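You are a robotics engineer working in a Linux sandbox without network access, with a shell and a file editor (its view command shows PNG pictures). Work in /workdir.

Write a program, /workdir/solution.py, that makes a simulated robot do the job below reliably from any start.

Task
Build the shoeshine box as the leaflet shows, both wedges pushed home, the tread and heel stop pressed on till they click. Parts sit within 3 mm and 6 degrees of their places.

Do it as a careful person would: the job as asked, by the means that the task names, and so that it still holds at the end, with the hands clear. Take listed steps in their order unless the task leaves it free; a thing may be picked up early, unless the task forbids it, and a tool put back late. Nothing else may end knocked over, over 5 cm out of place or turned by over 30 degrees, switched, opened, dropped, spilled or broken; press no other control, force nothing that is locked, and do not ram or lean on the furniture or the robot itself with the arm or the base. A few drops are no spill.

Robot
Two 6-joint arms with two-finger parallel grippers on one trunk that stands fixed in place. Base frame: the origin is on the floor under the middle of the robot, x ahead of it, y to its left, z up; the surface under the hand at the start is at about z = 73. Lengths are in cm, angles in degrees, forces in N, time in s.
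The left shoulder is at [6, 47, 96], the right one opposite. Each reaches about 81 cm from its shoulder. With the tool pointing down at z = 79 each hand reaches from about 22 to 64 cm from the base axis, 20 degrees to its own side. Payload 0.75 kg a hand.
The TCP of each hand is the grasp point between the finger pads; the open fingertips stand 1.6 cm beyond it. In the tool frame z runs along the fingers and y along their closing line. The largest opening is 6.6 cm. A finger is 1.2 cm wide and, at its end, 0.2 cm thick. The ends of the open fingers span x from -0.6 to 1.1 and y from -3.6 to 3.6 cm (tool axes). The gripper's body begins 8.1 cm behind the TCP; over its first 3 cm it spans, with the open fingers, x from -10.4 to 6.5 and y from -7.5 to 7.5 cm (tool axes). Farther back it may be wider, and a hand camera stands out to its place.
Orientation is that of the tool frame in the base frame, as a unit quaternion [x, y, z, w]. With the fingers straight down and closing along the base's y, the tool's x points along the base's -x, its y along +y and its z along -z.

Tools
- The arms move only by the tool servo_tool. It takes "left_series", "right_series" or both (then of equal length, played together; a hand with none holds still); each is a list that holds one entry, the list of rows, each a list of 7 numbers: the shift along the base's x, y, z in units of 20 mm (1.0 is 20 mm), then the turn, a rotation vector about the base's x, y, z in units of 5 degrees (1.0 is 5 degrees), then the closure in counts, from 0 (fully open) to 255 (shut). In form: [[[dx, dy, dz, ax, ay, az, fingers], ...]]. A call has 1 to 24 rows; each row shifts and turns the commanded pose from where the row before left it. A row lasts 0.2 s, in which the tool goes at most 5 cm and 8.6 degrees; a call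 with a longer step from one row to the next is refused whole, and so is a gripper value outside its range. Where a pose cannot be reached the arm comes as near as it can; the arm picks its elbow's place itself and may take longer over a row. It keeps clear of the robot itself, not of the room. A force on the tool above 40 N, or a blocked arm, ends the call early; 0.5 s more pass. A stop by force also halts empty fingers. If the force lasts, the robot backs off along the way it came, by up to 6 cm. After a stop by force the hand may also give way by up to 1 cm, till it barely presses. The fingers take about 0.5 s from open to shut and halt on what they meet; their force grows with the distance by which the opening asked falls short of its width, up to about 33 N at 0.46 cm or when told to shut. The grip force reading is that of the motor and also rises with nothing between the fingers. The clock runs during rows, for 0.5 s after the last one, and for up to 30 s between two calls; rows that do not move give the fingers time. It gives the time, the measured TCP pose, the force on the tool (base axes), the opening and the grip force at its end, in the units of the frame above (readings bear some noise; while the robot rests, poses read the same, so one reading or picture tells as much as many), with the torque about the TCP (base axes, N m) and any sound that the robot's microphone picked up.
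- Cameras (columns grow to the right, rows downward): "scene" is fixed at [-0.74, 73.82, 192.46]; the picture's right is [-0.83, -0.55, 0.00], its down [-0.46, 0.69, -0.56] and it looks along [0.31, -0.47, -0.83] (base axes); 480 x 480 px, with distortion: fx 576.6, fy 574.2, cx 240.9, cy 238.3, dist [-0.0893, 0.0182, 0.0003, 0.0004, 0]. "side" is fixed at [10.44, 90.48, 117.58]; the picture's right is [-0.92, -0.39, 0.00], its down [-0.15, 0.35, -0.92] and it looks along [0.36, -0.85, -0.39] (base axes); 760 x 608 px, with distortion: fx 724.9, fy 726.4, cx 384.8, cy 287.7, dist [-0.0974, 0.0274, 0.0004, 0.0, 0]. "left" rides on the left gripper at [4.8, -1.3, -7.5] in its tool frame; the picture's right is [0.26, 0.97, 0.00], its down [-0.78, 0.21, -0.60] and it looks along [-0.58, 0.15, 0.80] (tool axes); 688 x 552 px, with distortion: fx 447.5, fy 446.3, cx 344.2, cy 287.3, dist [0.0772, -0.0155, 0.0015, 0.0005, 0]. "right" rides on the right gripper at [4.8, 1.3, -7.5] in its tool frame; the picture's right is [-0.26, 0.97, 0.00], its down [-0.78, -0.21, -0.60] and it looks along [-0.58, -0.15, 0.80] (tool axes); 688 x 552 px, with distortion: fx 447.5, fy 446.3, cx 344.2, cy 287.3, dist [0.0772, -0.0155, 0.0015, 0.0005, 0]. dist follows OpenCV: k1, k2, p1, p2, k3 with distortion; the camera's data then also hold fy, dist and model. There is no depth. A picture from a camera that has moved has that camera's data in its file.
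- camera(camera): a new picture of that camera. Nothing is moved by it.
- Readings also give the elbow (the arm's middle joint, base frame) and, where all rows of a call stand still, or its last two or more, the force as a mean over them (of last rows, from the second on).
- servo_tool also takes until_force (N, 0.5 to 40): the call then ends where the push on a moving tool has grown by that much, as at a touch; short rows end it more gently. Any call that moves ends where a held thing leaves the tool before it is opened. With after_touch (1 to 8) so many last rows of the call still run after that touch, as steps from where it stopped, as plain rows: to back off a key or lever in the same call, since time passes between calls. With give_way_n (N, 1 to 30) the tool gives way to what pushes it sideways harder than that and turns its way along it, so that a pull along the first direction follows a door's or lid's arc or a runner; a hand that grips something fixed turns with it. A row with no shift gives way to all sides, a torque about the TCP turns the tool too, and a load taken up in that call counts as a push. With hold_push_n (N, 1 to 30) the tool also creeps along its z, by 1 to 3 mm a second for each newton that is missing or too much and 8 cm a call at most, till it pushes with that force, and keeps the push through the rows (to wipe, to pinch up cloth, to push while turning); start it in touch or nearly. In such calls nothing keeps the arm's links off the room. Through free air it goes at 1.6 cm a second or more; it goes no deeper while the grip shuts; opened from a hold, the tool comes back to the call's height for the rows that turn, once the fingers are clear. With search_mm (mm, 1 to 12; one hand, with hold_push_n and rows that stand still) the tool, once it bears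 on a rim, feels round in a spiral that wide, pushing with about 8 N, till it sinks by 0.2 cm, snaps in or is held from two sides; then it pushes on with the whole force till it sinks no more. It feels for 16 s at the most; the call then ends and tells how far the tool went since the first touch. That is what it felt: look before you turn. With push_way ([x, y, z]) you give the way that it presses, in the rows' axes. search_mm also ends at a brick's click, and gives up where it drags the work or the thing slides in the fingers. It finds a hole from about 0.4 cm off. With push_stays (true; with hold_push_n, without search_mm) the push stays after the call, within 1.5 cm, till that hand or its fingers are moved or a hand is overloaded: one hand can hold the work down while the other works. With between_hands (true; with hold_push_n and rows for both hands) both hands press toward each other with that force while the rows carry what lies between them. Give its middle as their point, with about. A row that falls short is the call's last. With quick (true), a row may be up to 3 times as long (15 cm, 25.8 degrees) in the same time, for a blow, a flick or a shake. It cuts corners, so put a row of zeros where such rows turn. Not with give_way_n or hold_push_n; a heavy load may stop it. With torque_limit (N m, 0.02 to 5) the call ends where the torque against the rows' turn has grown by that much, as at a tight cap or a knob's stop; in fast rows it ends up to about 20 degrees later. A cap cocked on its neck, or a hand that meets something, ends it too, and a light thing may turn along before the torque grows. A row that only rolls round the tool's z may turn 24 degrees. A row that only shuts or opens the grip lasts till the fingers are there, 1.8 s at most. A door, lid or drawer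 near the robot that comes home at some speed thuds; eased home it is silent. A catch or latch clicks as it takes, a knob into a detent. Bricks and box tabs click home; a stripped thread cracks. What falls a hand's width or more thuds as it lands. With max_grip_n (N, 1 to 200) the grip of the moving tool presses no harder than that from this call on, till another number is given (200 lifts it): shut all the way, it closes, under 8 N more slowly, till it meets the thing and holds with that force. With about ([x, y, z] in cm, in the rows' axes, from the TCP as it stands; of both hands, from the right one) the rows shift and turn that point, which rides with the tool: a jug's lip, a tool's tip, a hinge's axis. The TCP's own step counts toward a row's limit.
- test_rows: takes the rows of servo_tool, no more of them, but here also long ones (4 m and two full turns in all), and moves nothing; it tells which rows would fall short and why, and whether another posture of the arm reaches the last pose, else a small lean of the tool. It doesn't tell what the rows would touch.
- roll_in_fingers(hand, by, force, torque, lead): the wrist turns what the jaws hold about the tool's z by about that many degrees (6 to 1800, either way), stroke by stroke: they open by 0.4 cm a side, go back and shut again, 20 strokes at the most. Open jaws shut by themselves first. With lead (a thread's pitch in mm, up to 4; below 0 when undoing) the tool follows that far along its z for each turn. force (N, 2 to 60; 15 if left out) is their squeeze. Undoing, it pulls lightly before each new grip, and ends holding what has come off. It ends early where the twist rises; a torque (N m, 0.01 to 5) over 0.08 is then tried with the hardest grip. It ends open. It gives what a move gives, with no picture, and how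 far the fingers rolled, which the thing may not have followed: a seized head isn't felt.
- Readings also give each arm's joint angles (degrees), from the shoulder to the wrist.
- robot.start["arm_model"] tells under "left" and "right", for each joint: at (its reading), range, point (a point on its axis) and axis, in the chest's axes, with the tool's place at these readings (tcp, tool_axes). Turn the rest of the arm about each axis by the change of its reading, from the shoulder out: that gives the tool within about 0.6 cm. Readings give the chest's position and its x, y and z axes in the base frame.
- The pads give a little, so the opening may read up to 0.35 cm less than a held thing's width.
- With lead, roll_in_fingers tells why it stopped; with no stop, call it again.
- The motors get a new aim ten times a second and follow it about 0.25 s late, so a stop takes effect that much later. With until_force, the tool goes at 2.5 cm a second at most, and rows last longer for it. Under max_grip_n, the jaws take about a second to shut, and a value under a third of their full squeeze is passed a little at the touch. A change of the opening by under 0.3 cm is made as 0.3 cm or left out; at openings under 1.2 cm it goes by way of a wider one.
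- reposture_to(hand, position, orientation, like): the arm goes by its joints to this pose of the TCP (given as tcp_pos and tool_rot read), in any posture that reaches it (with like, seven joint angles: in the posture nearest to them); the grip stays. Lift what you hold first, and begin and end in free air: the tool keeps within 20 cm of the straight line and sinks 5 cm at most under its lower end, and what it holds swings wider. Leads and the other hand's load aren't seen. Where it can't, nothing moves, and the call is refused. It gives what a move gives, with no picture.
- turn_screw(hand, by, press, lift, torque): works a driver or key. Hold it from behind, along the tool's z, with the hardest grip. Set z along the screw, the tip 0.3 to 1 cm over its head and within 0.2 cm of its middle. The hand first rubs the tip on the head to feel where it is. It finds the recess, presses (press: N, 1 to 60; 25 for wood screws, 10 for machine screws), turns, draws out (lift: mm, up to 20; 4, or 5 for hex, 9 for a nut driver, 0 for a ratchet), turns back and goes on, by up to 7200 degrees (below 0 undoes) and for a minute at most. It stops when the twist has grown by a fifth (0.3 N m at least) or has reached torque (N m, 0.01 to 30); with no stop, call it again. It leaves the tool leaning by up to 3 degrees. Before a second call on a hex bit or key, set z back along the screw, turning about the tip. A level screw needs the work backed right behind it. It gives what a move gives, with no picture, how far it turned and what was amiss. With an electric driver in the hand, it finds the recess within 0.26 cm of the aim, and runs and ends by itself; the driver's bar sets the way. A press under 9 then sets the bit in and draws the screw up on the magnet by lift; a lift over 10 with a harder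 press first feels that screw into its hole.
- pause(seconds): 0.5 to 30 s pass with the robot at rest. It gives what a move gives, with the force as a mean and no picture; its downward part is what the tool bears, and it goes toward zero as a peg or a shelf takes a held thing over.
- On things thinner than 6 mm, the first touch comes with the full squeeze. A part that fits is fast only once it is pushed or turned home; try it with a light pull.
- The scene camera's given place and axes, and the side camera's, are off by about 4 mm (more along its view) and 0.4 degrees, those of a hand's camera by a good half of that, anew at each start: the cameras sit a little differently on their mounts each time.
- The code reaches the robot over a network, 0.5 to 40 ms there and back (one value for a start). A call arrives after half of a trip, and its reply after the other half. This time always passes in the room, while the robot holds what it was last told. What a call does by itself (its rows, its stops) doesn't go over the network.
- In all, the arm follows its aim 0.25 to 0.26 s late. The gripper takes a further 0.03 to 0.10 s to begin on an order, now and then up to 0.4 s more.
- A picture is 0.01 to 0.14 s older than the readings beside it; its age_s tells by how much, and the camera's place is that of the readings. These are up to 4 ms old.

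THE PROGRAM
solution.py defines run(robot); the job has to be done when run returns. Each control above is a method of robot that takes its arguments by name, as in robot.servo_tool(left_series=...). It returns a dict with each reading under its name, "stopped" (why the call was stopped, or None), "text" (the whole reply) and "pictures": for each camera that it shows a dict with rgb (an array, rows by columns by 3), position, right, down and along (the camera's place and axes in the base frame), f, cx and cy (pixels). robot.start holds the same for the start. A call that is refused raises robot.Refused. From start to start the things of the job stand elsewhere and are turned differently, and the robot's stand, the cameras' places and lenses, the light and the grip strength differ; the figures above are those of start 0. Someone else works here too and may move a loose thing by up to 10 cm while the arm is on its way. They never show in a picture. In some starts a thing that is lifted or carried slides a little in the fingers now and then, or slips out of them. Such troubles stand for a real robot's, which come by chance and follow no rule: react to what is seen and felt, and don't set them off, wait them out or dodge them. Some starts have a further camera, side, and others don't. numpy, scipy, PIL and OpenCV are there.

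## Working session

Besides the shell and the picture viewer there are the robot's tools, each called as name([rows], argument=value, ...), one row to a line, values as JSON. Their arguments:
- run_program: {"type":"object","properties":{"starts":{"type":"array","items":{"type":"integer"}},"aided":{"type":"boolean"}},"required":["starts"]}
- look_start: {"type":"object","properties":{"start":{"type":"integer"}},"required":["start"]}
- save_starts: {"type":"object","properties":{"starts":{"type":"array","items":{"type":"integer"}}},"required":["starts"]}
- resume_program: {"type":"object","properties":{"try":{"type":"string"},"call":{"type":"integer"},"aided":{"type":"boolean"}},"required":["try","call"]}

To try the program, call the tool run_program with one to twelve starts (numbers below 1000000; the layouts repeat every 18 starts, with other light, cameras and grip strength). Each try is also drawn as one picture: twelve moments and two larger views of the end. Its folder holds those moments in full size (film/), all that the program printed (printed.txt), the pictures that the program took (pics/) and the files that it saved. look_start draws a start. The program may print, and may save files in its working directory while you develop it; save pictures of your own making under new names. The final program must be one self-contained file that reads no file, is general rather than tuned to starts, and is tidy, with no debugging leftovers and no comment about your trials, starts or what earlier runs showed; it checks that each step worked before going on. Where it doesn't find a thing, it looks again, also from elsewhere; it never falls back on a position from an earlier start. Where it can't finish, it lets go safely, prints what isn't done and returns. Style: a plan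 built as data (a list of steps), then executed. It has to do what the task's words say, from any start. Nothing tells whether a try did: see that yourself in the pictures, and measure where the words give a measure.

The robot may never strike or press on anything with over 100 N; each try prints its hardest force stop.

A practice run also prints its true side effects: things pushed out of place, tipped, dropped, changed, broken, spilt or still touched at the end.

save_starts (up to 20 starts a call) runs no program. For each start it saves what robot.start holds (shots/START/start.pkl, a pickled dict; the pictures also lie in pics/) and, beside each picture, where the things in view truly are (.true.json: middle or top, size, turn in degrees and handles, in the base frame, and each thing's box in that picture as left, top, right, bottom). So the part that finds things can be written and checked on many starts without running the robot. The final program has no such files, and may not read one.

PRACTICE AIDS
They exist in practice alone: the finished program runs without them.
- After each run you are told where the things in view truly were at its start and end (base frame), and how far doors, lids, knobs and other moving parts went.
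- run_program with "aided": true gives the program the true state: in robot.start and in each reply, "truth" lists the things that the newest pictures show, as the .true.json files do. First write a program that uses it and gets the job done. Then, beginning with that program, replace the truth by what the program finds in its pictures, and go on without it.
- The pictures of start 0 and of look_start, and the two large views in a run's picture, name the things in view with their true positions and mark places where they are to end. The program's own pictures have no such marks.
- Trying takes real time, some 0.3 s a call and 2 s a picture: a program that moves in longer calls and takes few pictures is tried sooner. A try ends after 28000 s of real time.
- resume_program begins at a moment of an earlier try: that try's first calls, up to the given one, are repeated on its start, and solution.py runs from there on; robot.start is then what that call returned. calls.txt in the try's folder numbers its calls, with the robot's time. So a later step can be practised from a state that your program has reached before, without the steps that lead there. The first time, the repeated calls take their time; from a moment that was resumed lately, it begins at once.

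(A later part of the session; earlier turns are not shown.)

View /tmp/a.png

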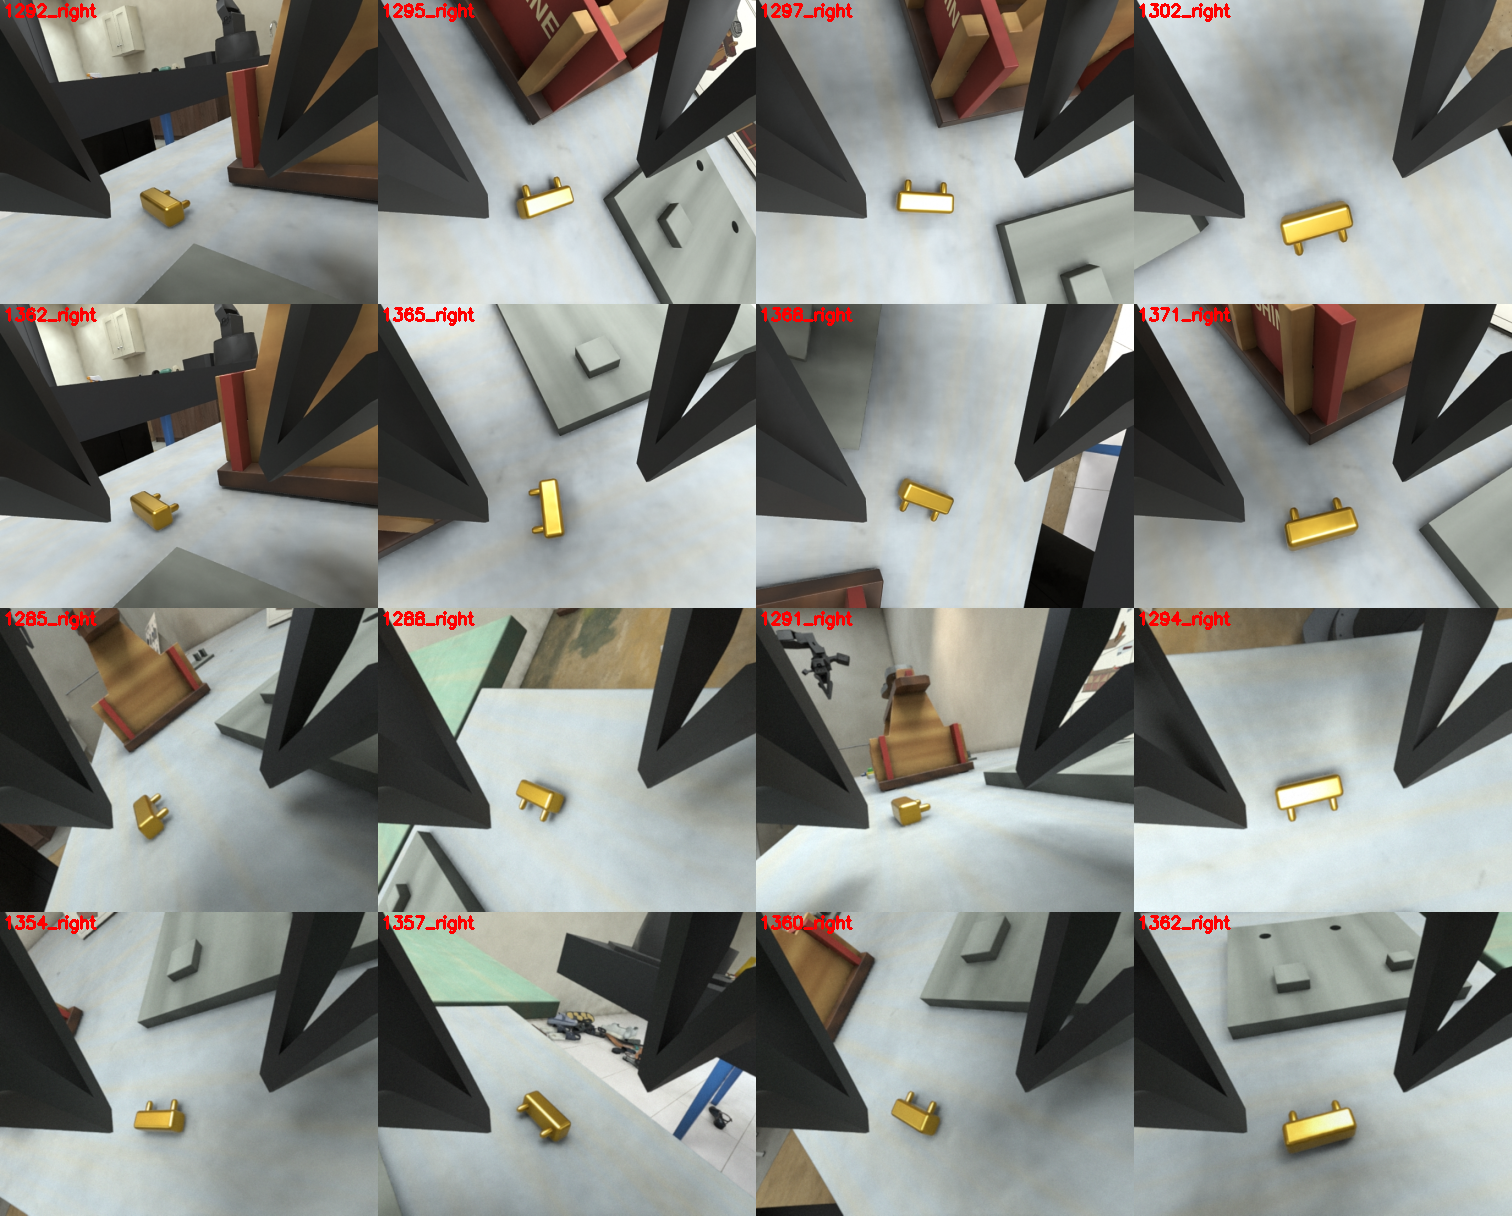

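```bash
cd /workdir; for r in 025_start57 027_start74 029_start92 029_start94 029_start96 029_start97; do echo "## $r"; grep -B4 "something is in the way" runs/$r/out.txt | grep -E "grasp|^(put|lay|press|push)|rake|seen" | cut -c1-150 | head -6; done; cat > /tmp/t1.py <<'E'
exec(open('/workdir/dev/clean.py').read())
for run,ns,last,site in (('035_start143',(1292,1295,1297),1302,at(41.7,1.7,TABLE,94)),('035_start147',(1285,1288,1291),1294,at(46.3,-0.7,TABLE,89))):
    shop=surveyed(run); shop.site=site
    keep=shop.scene.of(RACK,TRAY,HEEL); box=[]
    for k in (FLOOR,END,SIDE,DIVIDER,BRIDGE,WEDGE,PILLAR,FOOTREST,TREAD):
        for s in SEATS[k]:
            t=Thing(k,site@s); t.seat=s; box.append(t)
    shop.scene.things=keep+box; part=shop.loose(HEEL)[0]
    V=[view_of(run,n,shop.rig.calibration) for n in ns]
    found=find(V,shop.table,lying_ways(HEEL),shop.scene.but(part),True,[part]); print('RES raw',found[0].middle,carry(found[0].pose,HEEL.hull)[:,2].min())
    part.pose=found[0].pose
    pose,shifts=approach(HEEL,target(shop,HEEL,SEATS[HEEL][0]))
    v=view_of(run,last,shop.rig.calibration); tool=v.arms['right'].tool
    g=Group([part],lying(0.08,3/HEEL.reach,0.06,2/HEEL.reach)); 
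    T=best_transfer(shop,part,pose,shifts)
    if T.arm:
        goal=T.start@T.grasp.pose
        print('RES plan',T.cost,goal[:3,2],goal[:3,1],'tool z',tool[:3,2],'lowest',carry(goal,hand_balls('right',T.grasp.opening)[:-len(HAND_BALLS),:3])[:,2].min(),T.arm.solve(goal))
    before=part.middle; shop.measure([v],[g]); print('RES last look',part.middle-before,g.support,tool[:3,2],v.arms['right'].q)
E
timeout 500 python /tmp/t1.py | grep RES; sed -n 1238,1250p runs/035_start143/calls.txt | tr '\n' ';'
```

```text
## 025_start57
 507   seen 9.53 [ 0.02  0.12  0.02  0.02  0.28 -0.02]
put in the divider no. 1: something is in the way of the left hand
1316  grasp right heel stop 12.48 4.0 [ 0.53  0.02 -0.85] [-0.01  0.87 -0.5 ] [ 26.98  27.65  89.71  69.97  54.82 -99.83]
put in the heel stop: something is in the way of the right hand
## 027_start74
1012   seen 1.98 [ 0.29 -0.48 -0.41  0.33 -0.29  0.41]
put in the footrest: something is in the way of the right hand
## 029_start92
 344   seen 9.64 [ 0.11 -0.25  0.07  0.11 -0.18 -0.07]
put in the side board no. 1: something is in the way of the left hand
## 029_start94
  72  rake bridge left [1.   0.01 0.  ] [1.5  0.02 0.  ]
lay the floor ready: something is in the way of the left hand
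  File "solution.py", line 2341, in rake
## 029_start96
 222   seen 2.41 [-0.57  0.05 -0.04 -0.57  0.03  0.04]
put in the end board no. 1: something is in the way of the left hand
put in the end board no. 1: something is in the way of the left hand
 352   seen 2.5 [-0.29 -0.07 -0.01 -0.29 -0.06  0.01]
put in the end board no. 1: something is in the way of the left hand
 397   seen 2.56 [ 0.48  1.23 -0.    0.48  1.23  0.  ]
## 029_start97
lay the floor ready: something is in the way of the right hand
    rig.settle(arm, backed(goal, 0.5, grasp.rise), within=(0.12, 0.12, 0.2), step=0.7, tries=3)
 234   seen 3.42 [ 0.47 -1.26  0.06  0.47 -1.2  -0.06]
put in the end board no. 1: something is in the way of the left hand
 278   seen 3.7 [-0.27 -0.55 -0.04 -0.27 -0.54  0.04]
put in the end board no. 1: something is in the way of the left hand
RES raw [ 32.69 -17.38  73.66] 72.98704757862266
RES plan 8.015978608495649 [ 0.18  0.6  -0.78] [ 0.96 -0.28  0.01] tool z [ 0.17  0.57 -0.8 ] lowest 73.27474112034025 [ 35.98  28.9  136.4  121.68  25.73  21.31]
RES last look [ 0.06  0.   -0.04] 0.8049342222863527 [ 0.17  0.57 -0.8 ] [ 34.32  18.05 141.44 107.56  21.68  35.26]
RES raw [ 39.38 -35.9   73.77] 73.06442245324924
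RES plan 12.385171596187062 [ 0.54  0.03 -0.84] [ 0.04 -1.   -0.01] tool z [ 0.57  0.03 -0.82] lowest 73.40955562238138 [  27.08   23.55  145.37 -145.93   22.83   -7.6 ]
RES last look [-0.04 -0.02 -0.02] 0.7216457333627981 [ 0.57  0.03 -0.82] [  28.75   12.76  147.25 -129.13   18.45  -23.6 ]
1238 2678.6 s servo_tool;1239 2680.3 s servo_tool;1240 2681.7 s servo_tool;1241 2687.1 s servo_tool;1242 2688.5 s servo_tool;1243 2691.2 s servo_tool;1244 2691.3 s camera;1245 2696.7 s servo_tool;1246 2699.0 s servo_tool;1247 2699.1 s camera;1248 2701.7 s servo_tool;1249 2701.7 s camera;1250 2705.1 s servo_tool;
```

```bash
cd /workdir && ls dev src && cp solution.py dev/sol_before_036.py && cmp solution.py dev/final_034.py && python dev/final.py && diff dev/final_034.py solution.py; wc solution.py
```

```text
dev:
__pycache__
b.sh
build.py
clean.py
cut.sh
det2.py
drop.py
dry.py
ed.py
final.py
final_031.py
final_034.py
hooks.py
jams.py
kin.py
lab.py
logw.py
main.py
pecks.py
pick.py
piclist.py
pics.py
sfm.py
sheet.py
show.sh
src_027
src_030
sum.sh
views.py

src:
00_geometry.py
10_parts.py
15_body.py
20_vision.py
25_finding.py
30_motion.py
40_planning.py
50_workshop.py
55_making_room.py
60_assembly.py
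65_pressing.py
70_plan.py
unused attr missing
156228 bytes 3105 lines; over 120: 0 over 130: 0
1869c1869,1871
<             thing.pose = min(found[0].pose @ kind.twins, key=lambda pose: apart(pose, thing.pose)[1])
---
>             pose = min(found[0].pose @ kind.twins, key=lambda pose: apart(pose, thing.pose)[1])
>             sunk = TABLE - carry(pose, kind.hull)[:, 2].min()
>             thing.pose = shifted(pose, max(sunk, 0) * Z)
  3105  19270 156228 solution.py
```

```bash
cd /workdir && cp solution.py dev/final_036.py && sed -n 1845,1885p solution.py
```

```text
        if len(known) < 8:
            raise Trouble("the kit is not found")
        for width in (12, 6):
            groups = [Group([thing], lying(0.25, 1.0, 0.02, 0.05)) for thing in known if thing.kind.colour]
            fit(views, groups, known, width, width / 12, calibration, most=80)
            for view in views:
                view.calibrate(calibration)
        self.scene.things = known
        self.table.find_rim(views, known)
        self.find_missing(views)
        self.scene.surroundings = Surroundings(views, pairs, self.scene.things, self.table)

    def find_missing(self, views):
        for kind in dict.fromkeys(FLAT_KINDS + PART_KINDS):
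            for _ in range(kind.count - len(self.scene.of(kind))):
                found = find(views, self.table, lying_ways(kind), self.scene.things, kind in PART_KINDS)
                self.scene.things += found or []

    def find_again(self, views, thing, trusted=True):
        """Finds a loose thing in the views and says whether it did. A small one that is not trusted lies elsewhere."""
        kind = thing.kind
        hint, wrong = ([thing], []) if trusted or kind not in SMALL_KINDS else (None, [thing])
        found = find(views, self.table, lying_ways(kind), self.scene.but(thing), kind in PART_KINDS, hint, wrong)
        if found:
            pose = min(found[0].pose @ kind.twins, key=lambda pose: apart(pose, thing.pose)[1])
            sunk = TABLE - carry(pose, kind.hull)[:, 2].min()
            thing.pose = shifted(pose, max(sunk, 0) * Z)
        return bool(found)

    def find_box(self, views):
        """Finds the box as a whole. Parts that are no longer in it count as loose again."""
        box = self.box
        found = find(views, self.table, [box], self.scene.but(*box), hint=box)
        for thing, there in zip(box, found or ()):
            thing.pose = there.pose
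        groups = [Group([thing], lying(0.08, 0.5, 0.06, 0.4)) for thing in box]
        fit([copy.copy(view) for view in views], groups, self.scene.things, 6, 0.7, most=80)
        for thing, group in zip(box, groups):
            if thing.kind is not FLOOR and group.support < 0.35 and group.seen > 60:
                thing.seat, thing.home = None, False
        if len(self.box) == 1 and np.greater(apart(self.box[0].pose, self.site), (2, 6)).any():
```

run_program(starts=[152,153,154,155,156,157,158,159,160])

```text
start 152: the program ran to its end; ended at 2312 s after 802 calls; force stops 0; side effects: shine end0 on the floor; picture: runs/036_start152/film.png
truly, at the start (base frame, cm): box floor middle [58.4, 6.8, 73.8], turned 169.0 degrees; red side board middle [33.6, 27.2, 77.3], turned -90.0 degrees; red side board middle [39.0, 27.2, 77.3], turned -90.0 degrees; divider middle [44.4, 27.2, 77.3], turned -90.0 degrees; divider middle [49.8, 27.2, 77.3], turned -90.0 degrees; end board middle [55.2, 27.2, 83.2], turned -90.0 degrees; end board middle [60.6, 27.2, 83.2], turned -90.0 degrees; bridge board middle [35.1, -9.1, 73.7], turned -82.0 degrees; red wedge middle [50.6, -21.2, 73.8], turned 55.0 degrees; pillar middle [50.9, -27.4, 75.8], turned -95.0 degrees; red wedge middle [44.9, -27.7, 73.8], turned -18.0 degrees; pillar middle [57.4, -44.6, 76.1], turned -93.0 degrees; footrest middle [32.9, -40.8, 73.6], turned -67.0 degrees; brass heel stop middle [43.8, -47.6, 75.1], turned -159.0 degrees; rubber tread middle [30.7, -39.9, 75.0], turned -70.0 degrees; board stand middle [47.1, 27.2, 74.6], turned -90.0 degrees
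truly, at the end (base frame, cm): box floor middle [42.6, -2.4, 73.8], turned -93.0 degrees; red side board middle [33.6, 27.2, 77.3], turned -90.0 degrees; red side board middle [39.0, 27.2, 77.3], turned -90.0 degrees; divider middle [44.4, 27.2, 77.3], turned -90.0 degrees; divider middle [49.8, 27.2, 77.3], turned -90.0 degrees; end board middle [64.5, 32.0, 0.6], turned 88.0 degrees; end board middle [60.6, 27.2, 83.2], turned -90.0 degrees; bridge board middle [28.0, -2.9, 73.7], turned 91.0 degrees; red wedge middle [28.3, -26.2, 73.8], turned -122.0 degrees; pillar middle [50.9, -27.4, 75.8], turned -95.0 degrees; red wedge middle [44.9, -27.7, 73.8], turned -18.0 degrees; pillar middle [57.4, -44.6, 76.1], turned -93.0 degrees; footrest middle [32.9, -40.8, 73.6], turned -67.0 degrees; brass heel stop middle [43.8, -47.6, 75.1], turned -159.0 degrees; rubber tread middle [30.7, -39.9, 75.0], turned -70.0 degrees; timer knob middle [34.5, 48.0, 73.9], turned -40.0 degrees
put in the end board no. 1: the left arm is too short
put in the end board no. 1: the end board is not where it was
put in the end board no. 1: the end board is not where it was
put in the end board no. 1: the end board is not where it was
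put in the end board no. 1: the end board is not where it was
put in the end board no. 1: the end board is not where it was
put in the end board no. 1: the end board is not where it was
put in the end board no. 1: the end board is not where it was
put in the end board no. 1: the end board is not where it was
not done: put in the end board no. 1
not done: put in the end board no. 2
not done: put in the side board no. 1
not done: put in the side board no. 2
not done: put in the divider no. 1
not done: put in the divider no. 2
not done: put in the bridge
not done: put in the wedge no. 1
not done: put in the wedge no. 2
not done: push the wedges home
not done: put in the pillar no. 1
not done: put in the pillar no. 2
not done: put in the footrest
not done: put in the tread
not done: put in the heel stop
not done: press on the tread and the heel stop

start 153: the program ran to its end; ended at 2819 s after 1258 calls; force stops 0; side effects: none; picture: runs/036_start153/film.png
truly, at the start (base frame, cm): box floor middle [48.0, 9.0, 73.8], turned -103.0 degrees; red side board middle [30.5, 39.6, 77.3], turned -86.0 degrees; red side board middle [35.9, 40.0, 77.3], turned -86.0 degrees; divider middle [41.3, 40.3, 77.3], turned -86.0 degrees; divider middle [46.7, 40.7, 77.3], turned -86.0 degrees; end board middle [52.1, 41.0, 83.2], turned -86.0 degrees; end board middle [57.4, 41.4, 83.2], turned -86.0 degrees; bridge board middle [25.3, 6.0, 73.7], turned -88.0 degrees; red wedge middle [34.6, -26.1, 73.8], turned -106.0 degrees; pillar middle [35.4, -13.4, 75.8], turned 41.0 degrees; red wedge middle [34.8, -35.0, 73.8], turned 60.0 degrees; pillar middle [57.4, -10.0, 75.8], turned 42.0 degrees; footrest middle [27.5, -29.0, 73.6], turned -90.0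 degrees; brass heel stop middle [54.7, -23.3, 75.1], turned 149.0 degrees; rubber tread middle [34.4, -5.1, 73.8], turned -1.0 degrees; board stand middle [44.0, 40.5, 74.6], turned -86.0 degrees
truly, at the end (base frame, cm): box floor middle [41.5, 3.7, 73.8], turned -87.0 degrees; red side board middle [35.3, 3.4, 78.2], turned 93.0 degrees; red side board middle [47.7, 4.1, 78.2], turned 93.0 degrees; divider middle [41.7, -0.1, 78.2], turned 3.0 degrees; divider middle [41.4, 7.5, 78.2], turned -177.0 degrees; end board middle [40.9, 15.2, 83.0], turned 3.0 degrees; end board middle [42.2, -7.8, 82.9], turned -177.0 degrees; bridge board middle [41.5, 3.7, 88.9], turned 93.0 degrees; red wedge middle [40.8, 15.5, 90.4], turned 93.0 degrees; pillar middle [41.2, 8.7, 91.3], turned 2.0 degrees; red wedge middle [42.2, -8.0, 90.4], turned -86.0 degrees; pillar middle [41.7, -1.3, 91.3], turned -9.0 degrees; footrest middle [41.4, 3.7, 93.6], turned 94.0 degrees; brass heel stop middle [41.9, -3.9, 94.5], turned -86.0 degrees; rubber tread middle [41.1, 8.7, 94.2], turned -87.0 degrees; timer knob middle [29.5, 63.0, 73.9], turned -40.0 degrees
put in the footrest: the right arm stopped: stopped in row 4 (right hand): the held thing left the tool; the commanded pose is now the measured one

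start 154: the program ran to its end; ended at 2582 s after 1193 calls; force stops 0; side effects: none; picture: runs/036_start154/film.png
truly, at the start (base frame, cm): box floor middle [49.5, 2.0, 73.8], turned -90.0 degrees; red side board middle [36.1, 33.0, 77.3], turned -105.0 degrees; red side board middle [41.3, 31.6, 77.3], turned -105.0 degrees; divider middle [46.5, 30.2, 77.3], turned -105.0 degrees; divider middle [51.7, 28.8, 77.3], turned -105.0 degrees; end board middle [56.9, 27.5, 83.2], turned -105.0 degrees; end board middle [62.2, 26.1, 83.2], turned -105.0 degrees; bridge board middle [30.5, -2.2, 73.7], turned -85.0 degrees; red wedge middle [39.2, -18.7, 73.8], turned 96.0 degrees; pillar middle [61.8, -11.6, 75.8], turned 95.0 degrees; red wedge middle [54.7, -17.4, 73.8], turned 165.0 degrees; pillar middle [58.1, -32.6, 76.1], turned -85.0 degrees; footrest middle [29.8, -30.5, 73.6], turned -95.0 degrees; brass heel stop middle [40.2, -23.0, 74.1], turned -72.0 degrees; rubber tread middle [30.6, -18.7, 74.8], turned 136.0 degrees; board stand middle [49.1, 29.5, 74.6], turned -105.0 degrees
truly, at the end (base frame, cm): box floor middle [44.3, 2.0, 73.8], turned -85.0 degrees; red side board middle [38.2, 1.6, 78.2], turned -85.0 degrees; red side board middle [50.6, 2.6, 78.2], turned -85.0 degrees; divider middle [44.1, 5.8, 78.2], turned 5.0 degrees; divider middle [44.7, -1.8, 78.2], turned 5.0 degrees; end board middle [43.4, 13.5, 83.0], turned 5.0 degrees; end board middle [45.3, -9.4, 82.9], turned -175.0 degrees; bridge board middle [44.4, 2.1, 88.9], turned -85.0 degrees; red wedge middle [43.4, 13.8, 90.4], turned 95.0 degrees; pillar middle [44.8, -2.9, 91.3], turned 66.0 degrees; red wedge middle [45.3, -9.8, 90.4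], turned -85.0 degrees; pillar middle [44.0, 7.1, 91.3], turned -102.0 degrees; footrest middle [44.4, 2.1, 93.6], turned 94.0 degrees; brass heel stop middle [45.0, -5.4, 94.5], turned 94.0 degrees; rubber tread middle [44.0, 7.1, 94.2], turned 94.0 degrees; timer knob middle [34.5, 58.0, 73.9], turned -40.0 degrees

start 155: the program ran to its end; ended at 2687 s after 1213 calls; force stops 0; side effects: none; picture: runs/036_start155/film.png
truly, at the start (base frame, cm): box floor middle [54.5, 4.1, 73.8], turned 7.0 degrees; red side board middle [34.6, 28.8, 77.3], turned -77.0 degrees; red side board middle [39.8, 30.0, 77.3], turned -77.0 degrees; divider middle [45.1, 31.2, 77.3], turned -77.0 degrees; divider middle [50.4, 32.4, 77.3], turned -77.0 degrees; end board middle [55.6, 33.6, 83.2], turned -77.0 degrees; end board middle [60.9, 34.8, 83.2], turned -77.0 degrees; bridge board middle [25.9, -3.6, 73.7], turned -84.0 degrees; red wedge middle [58.9, -15.1, 73.8], turned 50.0 degrees; pillar middle [41.2, -15.5, 75.8], turned -104.0 degrees; red wedge middle [35.2, -28.8, 73.8], turned -84.0 degrees; pillar middle [34.5, -9.3, 75.8], turned -83.0 degrees; footrest middle [26.1, -37.8, 73.6], turned -91.0 degrees; brass heel stop middle [24.3, -23.0, 73.7], turned 177.0 degrees; rubber tread middle [33.9, -18.7, 73.8], turned 15.0 degrees; board stand middle [47.7, 31.8, 74.6], turned -77.0 degrees
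truly, at the end (base frame, cm): box floor middle [42.5, -0.9, 73.8], turned 85.0 degrees; red side board middle [36.3, -0.4, 78.2], turned 86.0 degrees; red side board middle [48.7, -1.3, 78.2], turned -94.0 degrees; divider middle [42.2, -4.7, 78.2], turned -4.0 degrees; divider middle [42.8, 2.9, 78.2], turned 176.0 degrees; end board middle [41.6, -12.3, 82.9], turned 176.0 degrees; end board middle [43.4, 10.6, 82.9], turned 176.0 degrees; bridge board middle [42.6, -0.8, 88.9], turned -94.0 degrees; red wedge middle [43.4, 11.0, 90.4], turned 87.0 degrees; pillar middle [43.0, 4.2, 91.3], turned 71.0 degrees; red wedge middle [41.7, -12.6, 90.4], turned -94.0 degrees; pillar middle [42.2, -5.7, 91.3], turned 179.0 degrees; footrest middle [42.6, -0.7, 93.6], turned 86.0 degrees; brass heel stop middle [42.1, -8.3, 94.5], turned -94.0 degrees; rubber tread middle [42.9, 4.3, 94.2], turned 86.0 degrees; timer knob middle [29.5, 53.0, 73.9], turned -40.0 degrees

start 156: the program ran to its end; ended at 2612 s after 1214 calls; force stops 0; side effects: none; picture: runs/036_start156/film.png
truly, at the start (base frame, cm): box floor middle [51.0, -3.9, 73.8], turned 85.0 degrees; red side board middle [33.1, 27.1, 77.3], turned -92.0 degrees; red side board middle [38.5, 26.9, 77.3], turned -92.0 degrees; divider middle [43.9, 26.7, 77.3], turned -92.0 degrees; divider middle [49.3, 26.5, 77.3], turned -92.0 degrees; end board middle [54.7, 26.3, 83.2], turned -92.0 degrees; end board middle [60.1, 26.0, 83.2], turned -92.0 degrees; bridge board middle [30.9, -5.8, 73.7], turned -82.0 degrees; red wedge middle [39.5, -23.8, 73.8], turned -113.0 degrees; pillar middle [48.0, -25.9, 75.8], turned 114.0 degrees; red wedge middle [50.8, -56.1, 73.8],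 turned 123.0 degrees; pillar middle [33.2, -26.7, 75.8], turned -10.0 degrees; footrest middle [28.8, -42.8, 73.6], turned 65.0 degrees; brass heel stop middle [42.5, -24.5, 73.7], turned -67.0 degrees; rubber tread middle [38.4, -37.3, 74.7], turned 103.0 degrees; fittings board middle [47.5, -40.1, 74.2], turned -86.0 degrees
truly, at the end (base frame, cm): box floor middle [41.9, -2.4, 73.8], turned 88.0 degrees; red side board middle [35.7, -2.2, 78.2], turned 88.0 degrees; red side board middle [48.1, -2.6, 78.2], turned 88.0 degrees; divider middle [41.8, -6.2, 78.2], turned 178.0 degrees; divider middle [42.1, 1.4, 78.2], turned -2.0 degrees; end board middle [41.5, -13.9, 82.9], turned 178.0 degrees; end board middle [42.3, 9.1, 82.9], turned 178.0 degrees; bridge board middle [42.0, -2.4, 88.9], turned -92.0 degrees; red wedge middle [42.3, 9.5, 90.4], turned 88.0 degrees; pillar middle [42.2, 2.7, 91.3], turned 92.0 degrees; red wedge middle [41.5, -14.2, 90.4], turned -92.0 degrees; pillar middle [41.8, -7.3, 91.3], turned 96.0 degrees; footrest middle [42.0, -2.3, 93.6], turned 88.0 degrees; brass heel stop middle [41.8, -9.9, 94.5], turned -92.0 degrees; rubber tread middle [42.2, 2.7, 94.2], turned -92.0 degrees; timer knob middle [29.5, 48.0, 73.9], turned -40.0 degrees
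put in the footrest: the right arm stopped: stopped in row 4 (right hand): the held thing left the tool; the commanded pose is now the measured one

start 157: the program ran to its end; ended at 2977 s after 1371 calls; force stops 0; side effects: none; picture: runs/036_start157/film.png
truly, at the start (base frame, cm): box floor middle [60.9, 12.7, 73.8], turned 87.0 degrees; red side board middle [35.9, 41.9, 77.3], turned -95.0 degrees; red side board middle [41.2, 41.4, 77.3], turned -95.0 degrees; divider middle [46.6, 40.9, 77.3], turned -95.0 degrees; divider middle [52.0, 40.4, 77.3], turned -95.0 degrees; end board middle [57.4, 39.9, 83.2], turned -95.0 degrees; end board middle [62.7, 39.4, 83.2], turned -95.0 degrees; bridge board middle [42.8, 4.9, 73.7], turned -82.0 degrees; red wedge middle [35.4, -15.1, 73.8], turned -172.0 degrees; pillar middle [55.7, -39.3, 75.8], turned 11.0 degrees; red wedge middle [49.4, -40.9, 73.8], turned 105.0 degrees; pillar middle [51.8, -6.9, 75.8], turned 115.0 degrees; footrest middle [39.8, -28.7, 73.6], turned 115.0 degrees; brass heel stop middle [41.3, -21.0, 74.1], turned 18.0 degrees; rubber tread middle [40.6, 6.3, 74.7], turned 136.0 degrees; board stand middle [49.3, 40.7, 74.6], turned -95.0 degrees
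truly, at the end (base frame, cm): box floor middle [47.7, 2.8, 73.8], turned 94.0 degrees; red side board middle [41.5, 2.4, 78.2], turned 94.0 degrees; red side board middle [53.9, 3.2, 78.2], turned 94.0 degrees; divider middle [47.5, 6.6, 78.2], turned 4.0 degrees; divider middle [48.0, -1.0, 78.2], turned -176.0 degrees; end board middle [48.4, -8.7, 82.9], turned -176.0 degrees; end board middle [47.0, 14.3, 82.9], turned -176.0 degrees; bridge board middle [47.7, 2.9, 88.9], turned -86.0 degrees; red wedge middle [46.9, 14.6, 90.4], turned 94.0 degrees; pillar middle [48.1, -2.1, 91.3], turned -35.0 degrees; red wedge middle [48.5, -9.0, 90.4], turned -87.0 degrees; pillar middle [47.4, 7.9, 91.3], turned 76.0 degrees; footrest middle [47.7, 2.9, 93.6], turned 94.0 degrees; brass heel stop middle [48.2, -4.6, 94.5], turned -86.0 degrees; rubber tread middle [47.4, 7.9, 94.2], turned 93.0 degrees; timer knob middle [39.5, 63.0, 73.9], turned -40.0 degrees
put in the wedge no. 1: something is in the way of the left hand

start 158: the program ran to its end; ended at 2757 s after 1273 calls; force stops 0; side effects: none; picture: runs/036_start158/film.png
truly, at the start (base frame, cm): box floor middle [47.6, 15.0, 73.8], turned 180.0 degrees; red side board middle [20.8, 40.6, 77.3], turned -95.0 degrees; red side board middle [26.2, 40.1, 77.3], turned -95.0 degrees; divider middle [31.6, 39.6, 77.3], turned -95.0 degrees; divider middle [37.0, 39.1, 77.3], turned -95.0 degrees; end board middle [42.4, 38.6, 83.2], turned -95.0 degrees; end board middle [47.7, 38.1, 83.2], turned -95.0 degrees; bridge board middle [23.6, 3.5, 73.7], turned -93.0 degrees; red wedge middle [44.9, -0.8, 73.8], turned -95.0 degrees; pillar middle [32.0, -13.7, 75.8], turned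 -154.0 degrees; red wedge middle [29.6, -36.6, 73.8], turned -151.0 degrees; pillar middle [29.5, -23.3, 75.8], turned -95.0 degrees; footrest middle [20.6, -26.5, 73.6], turned -97.0 degrees; brass heel stop middle [49.6, -19.9, 75.1], turned 85.0 degrees; rubber tread middle [35.8, -5.5, 73.8], turned -92.0 degrees; board stand middle [34.3, 39.4, 74.6], turned -95.0 degrees
truly, at the end (base frame, cm): box floor middle [39.9, 3.6, 73.8], turned -90.0 degrees; red side board middle [33.7, 3.6, 78.2], turned 90.0 degrees; red side board middle [46.1, 3.6, 78.2], turned 90.0 degrees; divider middle [39.9, 7.4, 78.2], turned -180.0 degrees; divider middle [39.9, -0.2, 78.2], turned -180.0 degrees; end board middle [39.9, -7.8, 82.9], turned 0.0 degrees; end board middle [39.9, 15.1, 82.9], turned -180.0 degrees; bridge board middle [40.0, 3.7, 88.9], turned -90.0 degrees; red wedge middle [39.9, 15.5, 90.4], turned 90.0 degrees; pillar middle [40.0, 8.7, 91.3], turned 157.0 degrees; red wedge middle [39.9, -8.2, 90.4], turned -90.0 degrees; pillar middle [40.0, -1.3, 91.3], turned 155.0 degrees; footrest middle [40.0, 3.8, 93.6], turned 90.0 degrees; brass heel stop middle [40.1, -3.8, 94.5], turned -91.0 degrees; rubber tread middle [40.0, 8.8, 94.2], turned 90.0 degrees; blue shoe nozzle middle [46.5, 60.3, 78.9], turned -90.0 degrees

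start 159: the program ran to its end; ended at 2866 s after 1295 calls; force stops 0; side effects: none; picture: runs/036_start159/film.png
truly, at the start (base frame, cm): box floor middle [49.5, 7.0, 73.8], turned -90.0 degrees; red side board middle [38.1, 37.1, 77.3], turned -82.0 degrees; red side board middle [43.4, 37.8, 77.3], turned -82.0 degrees; divider middle [48.8, 38.6, 77.3], turned -82.0 degrees; divider middle [54.1, 39.3, 77.3], turned -82.0 degrees; end board middle [59.5, 40.0, 83.2], turned -82.0 degrees; end board middle [64.8, 40.8, 83.2], turned -82.0 degrees; bridge board middle [24.7, -1.0, 73.7], turned -90.0 degrees; red wedge middle [36.1, -5.1, 73.8], turned -88.0 degrees; pillar middle [49.5, -11.8, 75.8], turned -154.0 degrees; red wedge middle [33.5, -38.1, 73.8], turned 26.0 degrees; pillar middle [58.4, -34.0, 75.8], turned 9.0 degrees; footrest middle [25.1, -28.8, 73.6], turned -95.0 degrees; brass heel stop middle [46.7, -31.7, 75.1], turned 8.0 degrees; rubber tread middle [43.9, 1.4, 75.5], turned 75.0 degrees; fittings board middle [46.5, -26.0, 74.2], turned -90.0 degrees
truly, at the end (base frame, cm): box floor middle [41.5, 1.3, 73.8], turned -86.0 degrees; red side board middle [35.3, 0.9, 78.2], turned 94.0 degrees; red side board middle [47.7, 1.8, 78.2], turned 94.0 degrees; divider middle [41.8, -2.4, 78.2], turned 4.0 degrees; divider middle [41.2, 5.1, 78.2], turned 4.0 degrees; end board middle [40.6, 12.8, 82.9], turned 4.0 degrees; end board middle [42.3, -10.1, 82.9], turned -176.0 degrees; bridge board middle [41.5, 1.4, 88.9], turned -86.0 degrees; red wedge middle [40.6, 13.2, 90.4], turned 94.0 degrees; pillar middle [41.1, 6.4, 91.3], turned 150.0 degrees; red wedge middle [42.3, -10.4, 90.4], turned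 -87.0 degrees; pillar middle [41.9, -3.6, 91.3], turned 9.0 degrees; footrest middle [41.5, 1.4, 93.6], turned 95.0 degrees; brass heel stop middle [42.2, -6.1, 94.5], turned -85.0 degrees; rubber tread middle [41.1, 6.4, 94.2], turned -85.0 degrees; timer knob middle [29.5, 63.0, 73.9], turned -40.0 degrees

start 160: the program ran to its end; ended at 2757 s after 1252 calls; force stops 0; side effects: none; picture: runs/036_start160/film.png
truly, at the start (base frame, cm): box floor middle [42.7, -7.0, 73.8], turned -86.0 degrees; red side board middle [33.3, 30.4, 77.3], turned -101.0 degrees; red side board middle [38.6, 29.4, 77.3], turned -101.0 degrees; divider middle [43.9, 28.4, 77.3], turned -101.0 degrees; divider middle [49.2, 27.3, 77.3], turned -101.0 degrees; end board middle [54.5, 26.3, 83.2], turned -101.0 degrees; end board middle [59.8, 25.3, 83.2], turned -101.0 degrees; bridge board middle [28.6, -7.9, 73.7], turned -93.0 degrees; red wedge middle [22.7, -18.5, 73.8], turned 96.0 degrees; pillar middle [57.7, -4.9, 75.8], turned -9.0 degrees; red wedge middle [31.9, -45.0, 73.8], turned 84.0 degrees; pillar middle [53.5, -40.3, 76.1], turned -88.0 degrees; footrest middle [26.3, -36.4, 73.6], turned -94.0 degrees; brass heel stop middle [48.9, -14.7, 75.4], turned 39.0 degrees; rubber tread middle [31.8, -41.3, 74.2], turned -25.0 degrees; board stand middle [46.5, 27.9, 74.6], turned -101.0 degrees
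truly, at the end (base frame, cm): box floor middle [42.7, -0.4, 73.8], turned -90.0 degrees; red side board middle [36.6, -0.3, 78.2], turned 90.0 degrees; red side board middle [49.0, -0.4, 78.2], turned -90.0 degrees; divider middle [42.8, 3.4, 78.2], turned 0.0 degrees; divider middle [42.7, -4.2, 78.2], turned 0.0 degrees; end board middle [42.8, 11.1, 83.0], turned 180.0 degrees; end board middle [42.7, -11.8, 82.9], turned 180.0 degrees; bridge board middle [42.8, -0.3, 88.9], turned -90.0 degrees; red wedge middle [42.7, 11.5, 90.4], turned 90.0 degrees; pillar middle [42.9, 4.7, 91.3], turned 14.0 degrees; red wedge middle [42.7, -12.1, 90.4], turned -90.0 degrees; pillar middle [42.8, -5.3, 91.3], turned -71.0 degrees; footrest middle [42.9, -0.2, 93.6], turned 90.0 degrees; brass heel stop middle [42.9, -7.8, 94.5], turned -90.0 degrees; rubber tread middle [42.9, 4.8, 94.2], turned 90.0 degrees; orange boot nozzle middle [49.2, 57.1, 78.6], turned -90.0 degrees
```

```bash
cd /workdir; ls runs/036_start152; wc -l runs/036_start152/calls.txt; grep -n "too short" src/*.py; head -5 runs/036_start152/calls.txt | cut -c1-300
```

```text
calls.txt
film
film.png
pics
printed.txt
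solution.py
802 runs/036_start152/calls.txt
src/00_geometry.py:151:        """Joint angles for tool poses, elbow up and wrist bent down; NaN where the arm is too short."""
src/30_motion.py:142:            raise Trouble(f"the {arm.side} arm is too short")
1 2.2 s servo_tool
2 6.3 s servo_tool
3 7.0 s reposture_to
4 8.4 s servo_tool
5 12.7 s servo_tool
```

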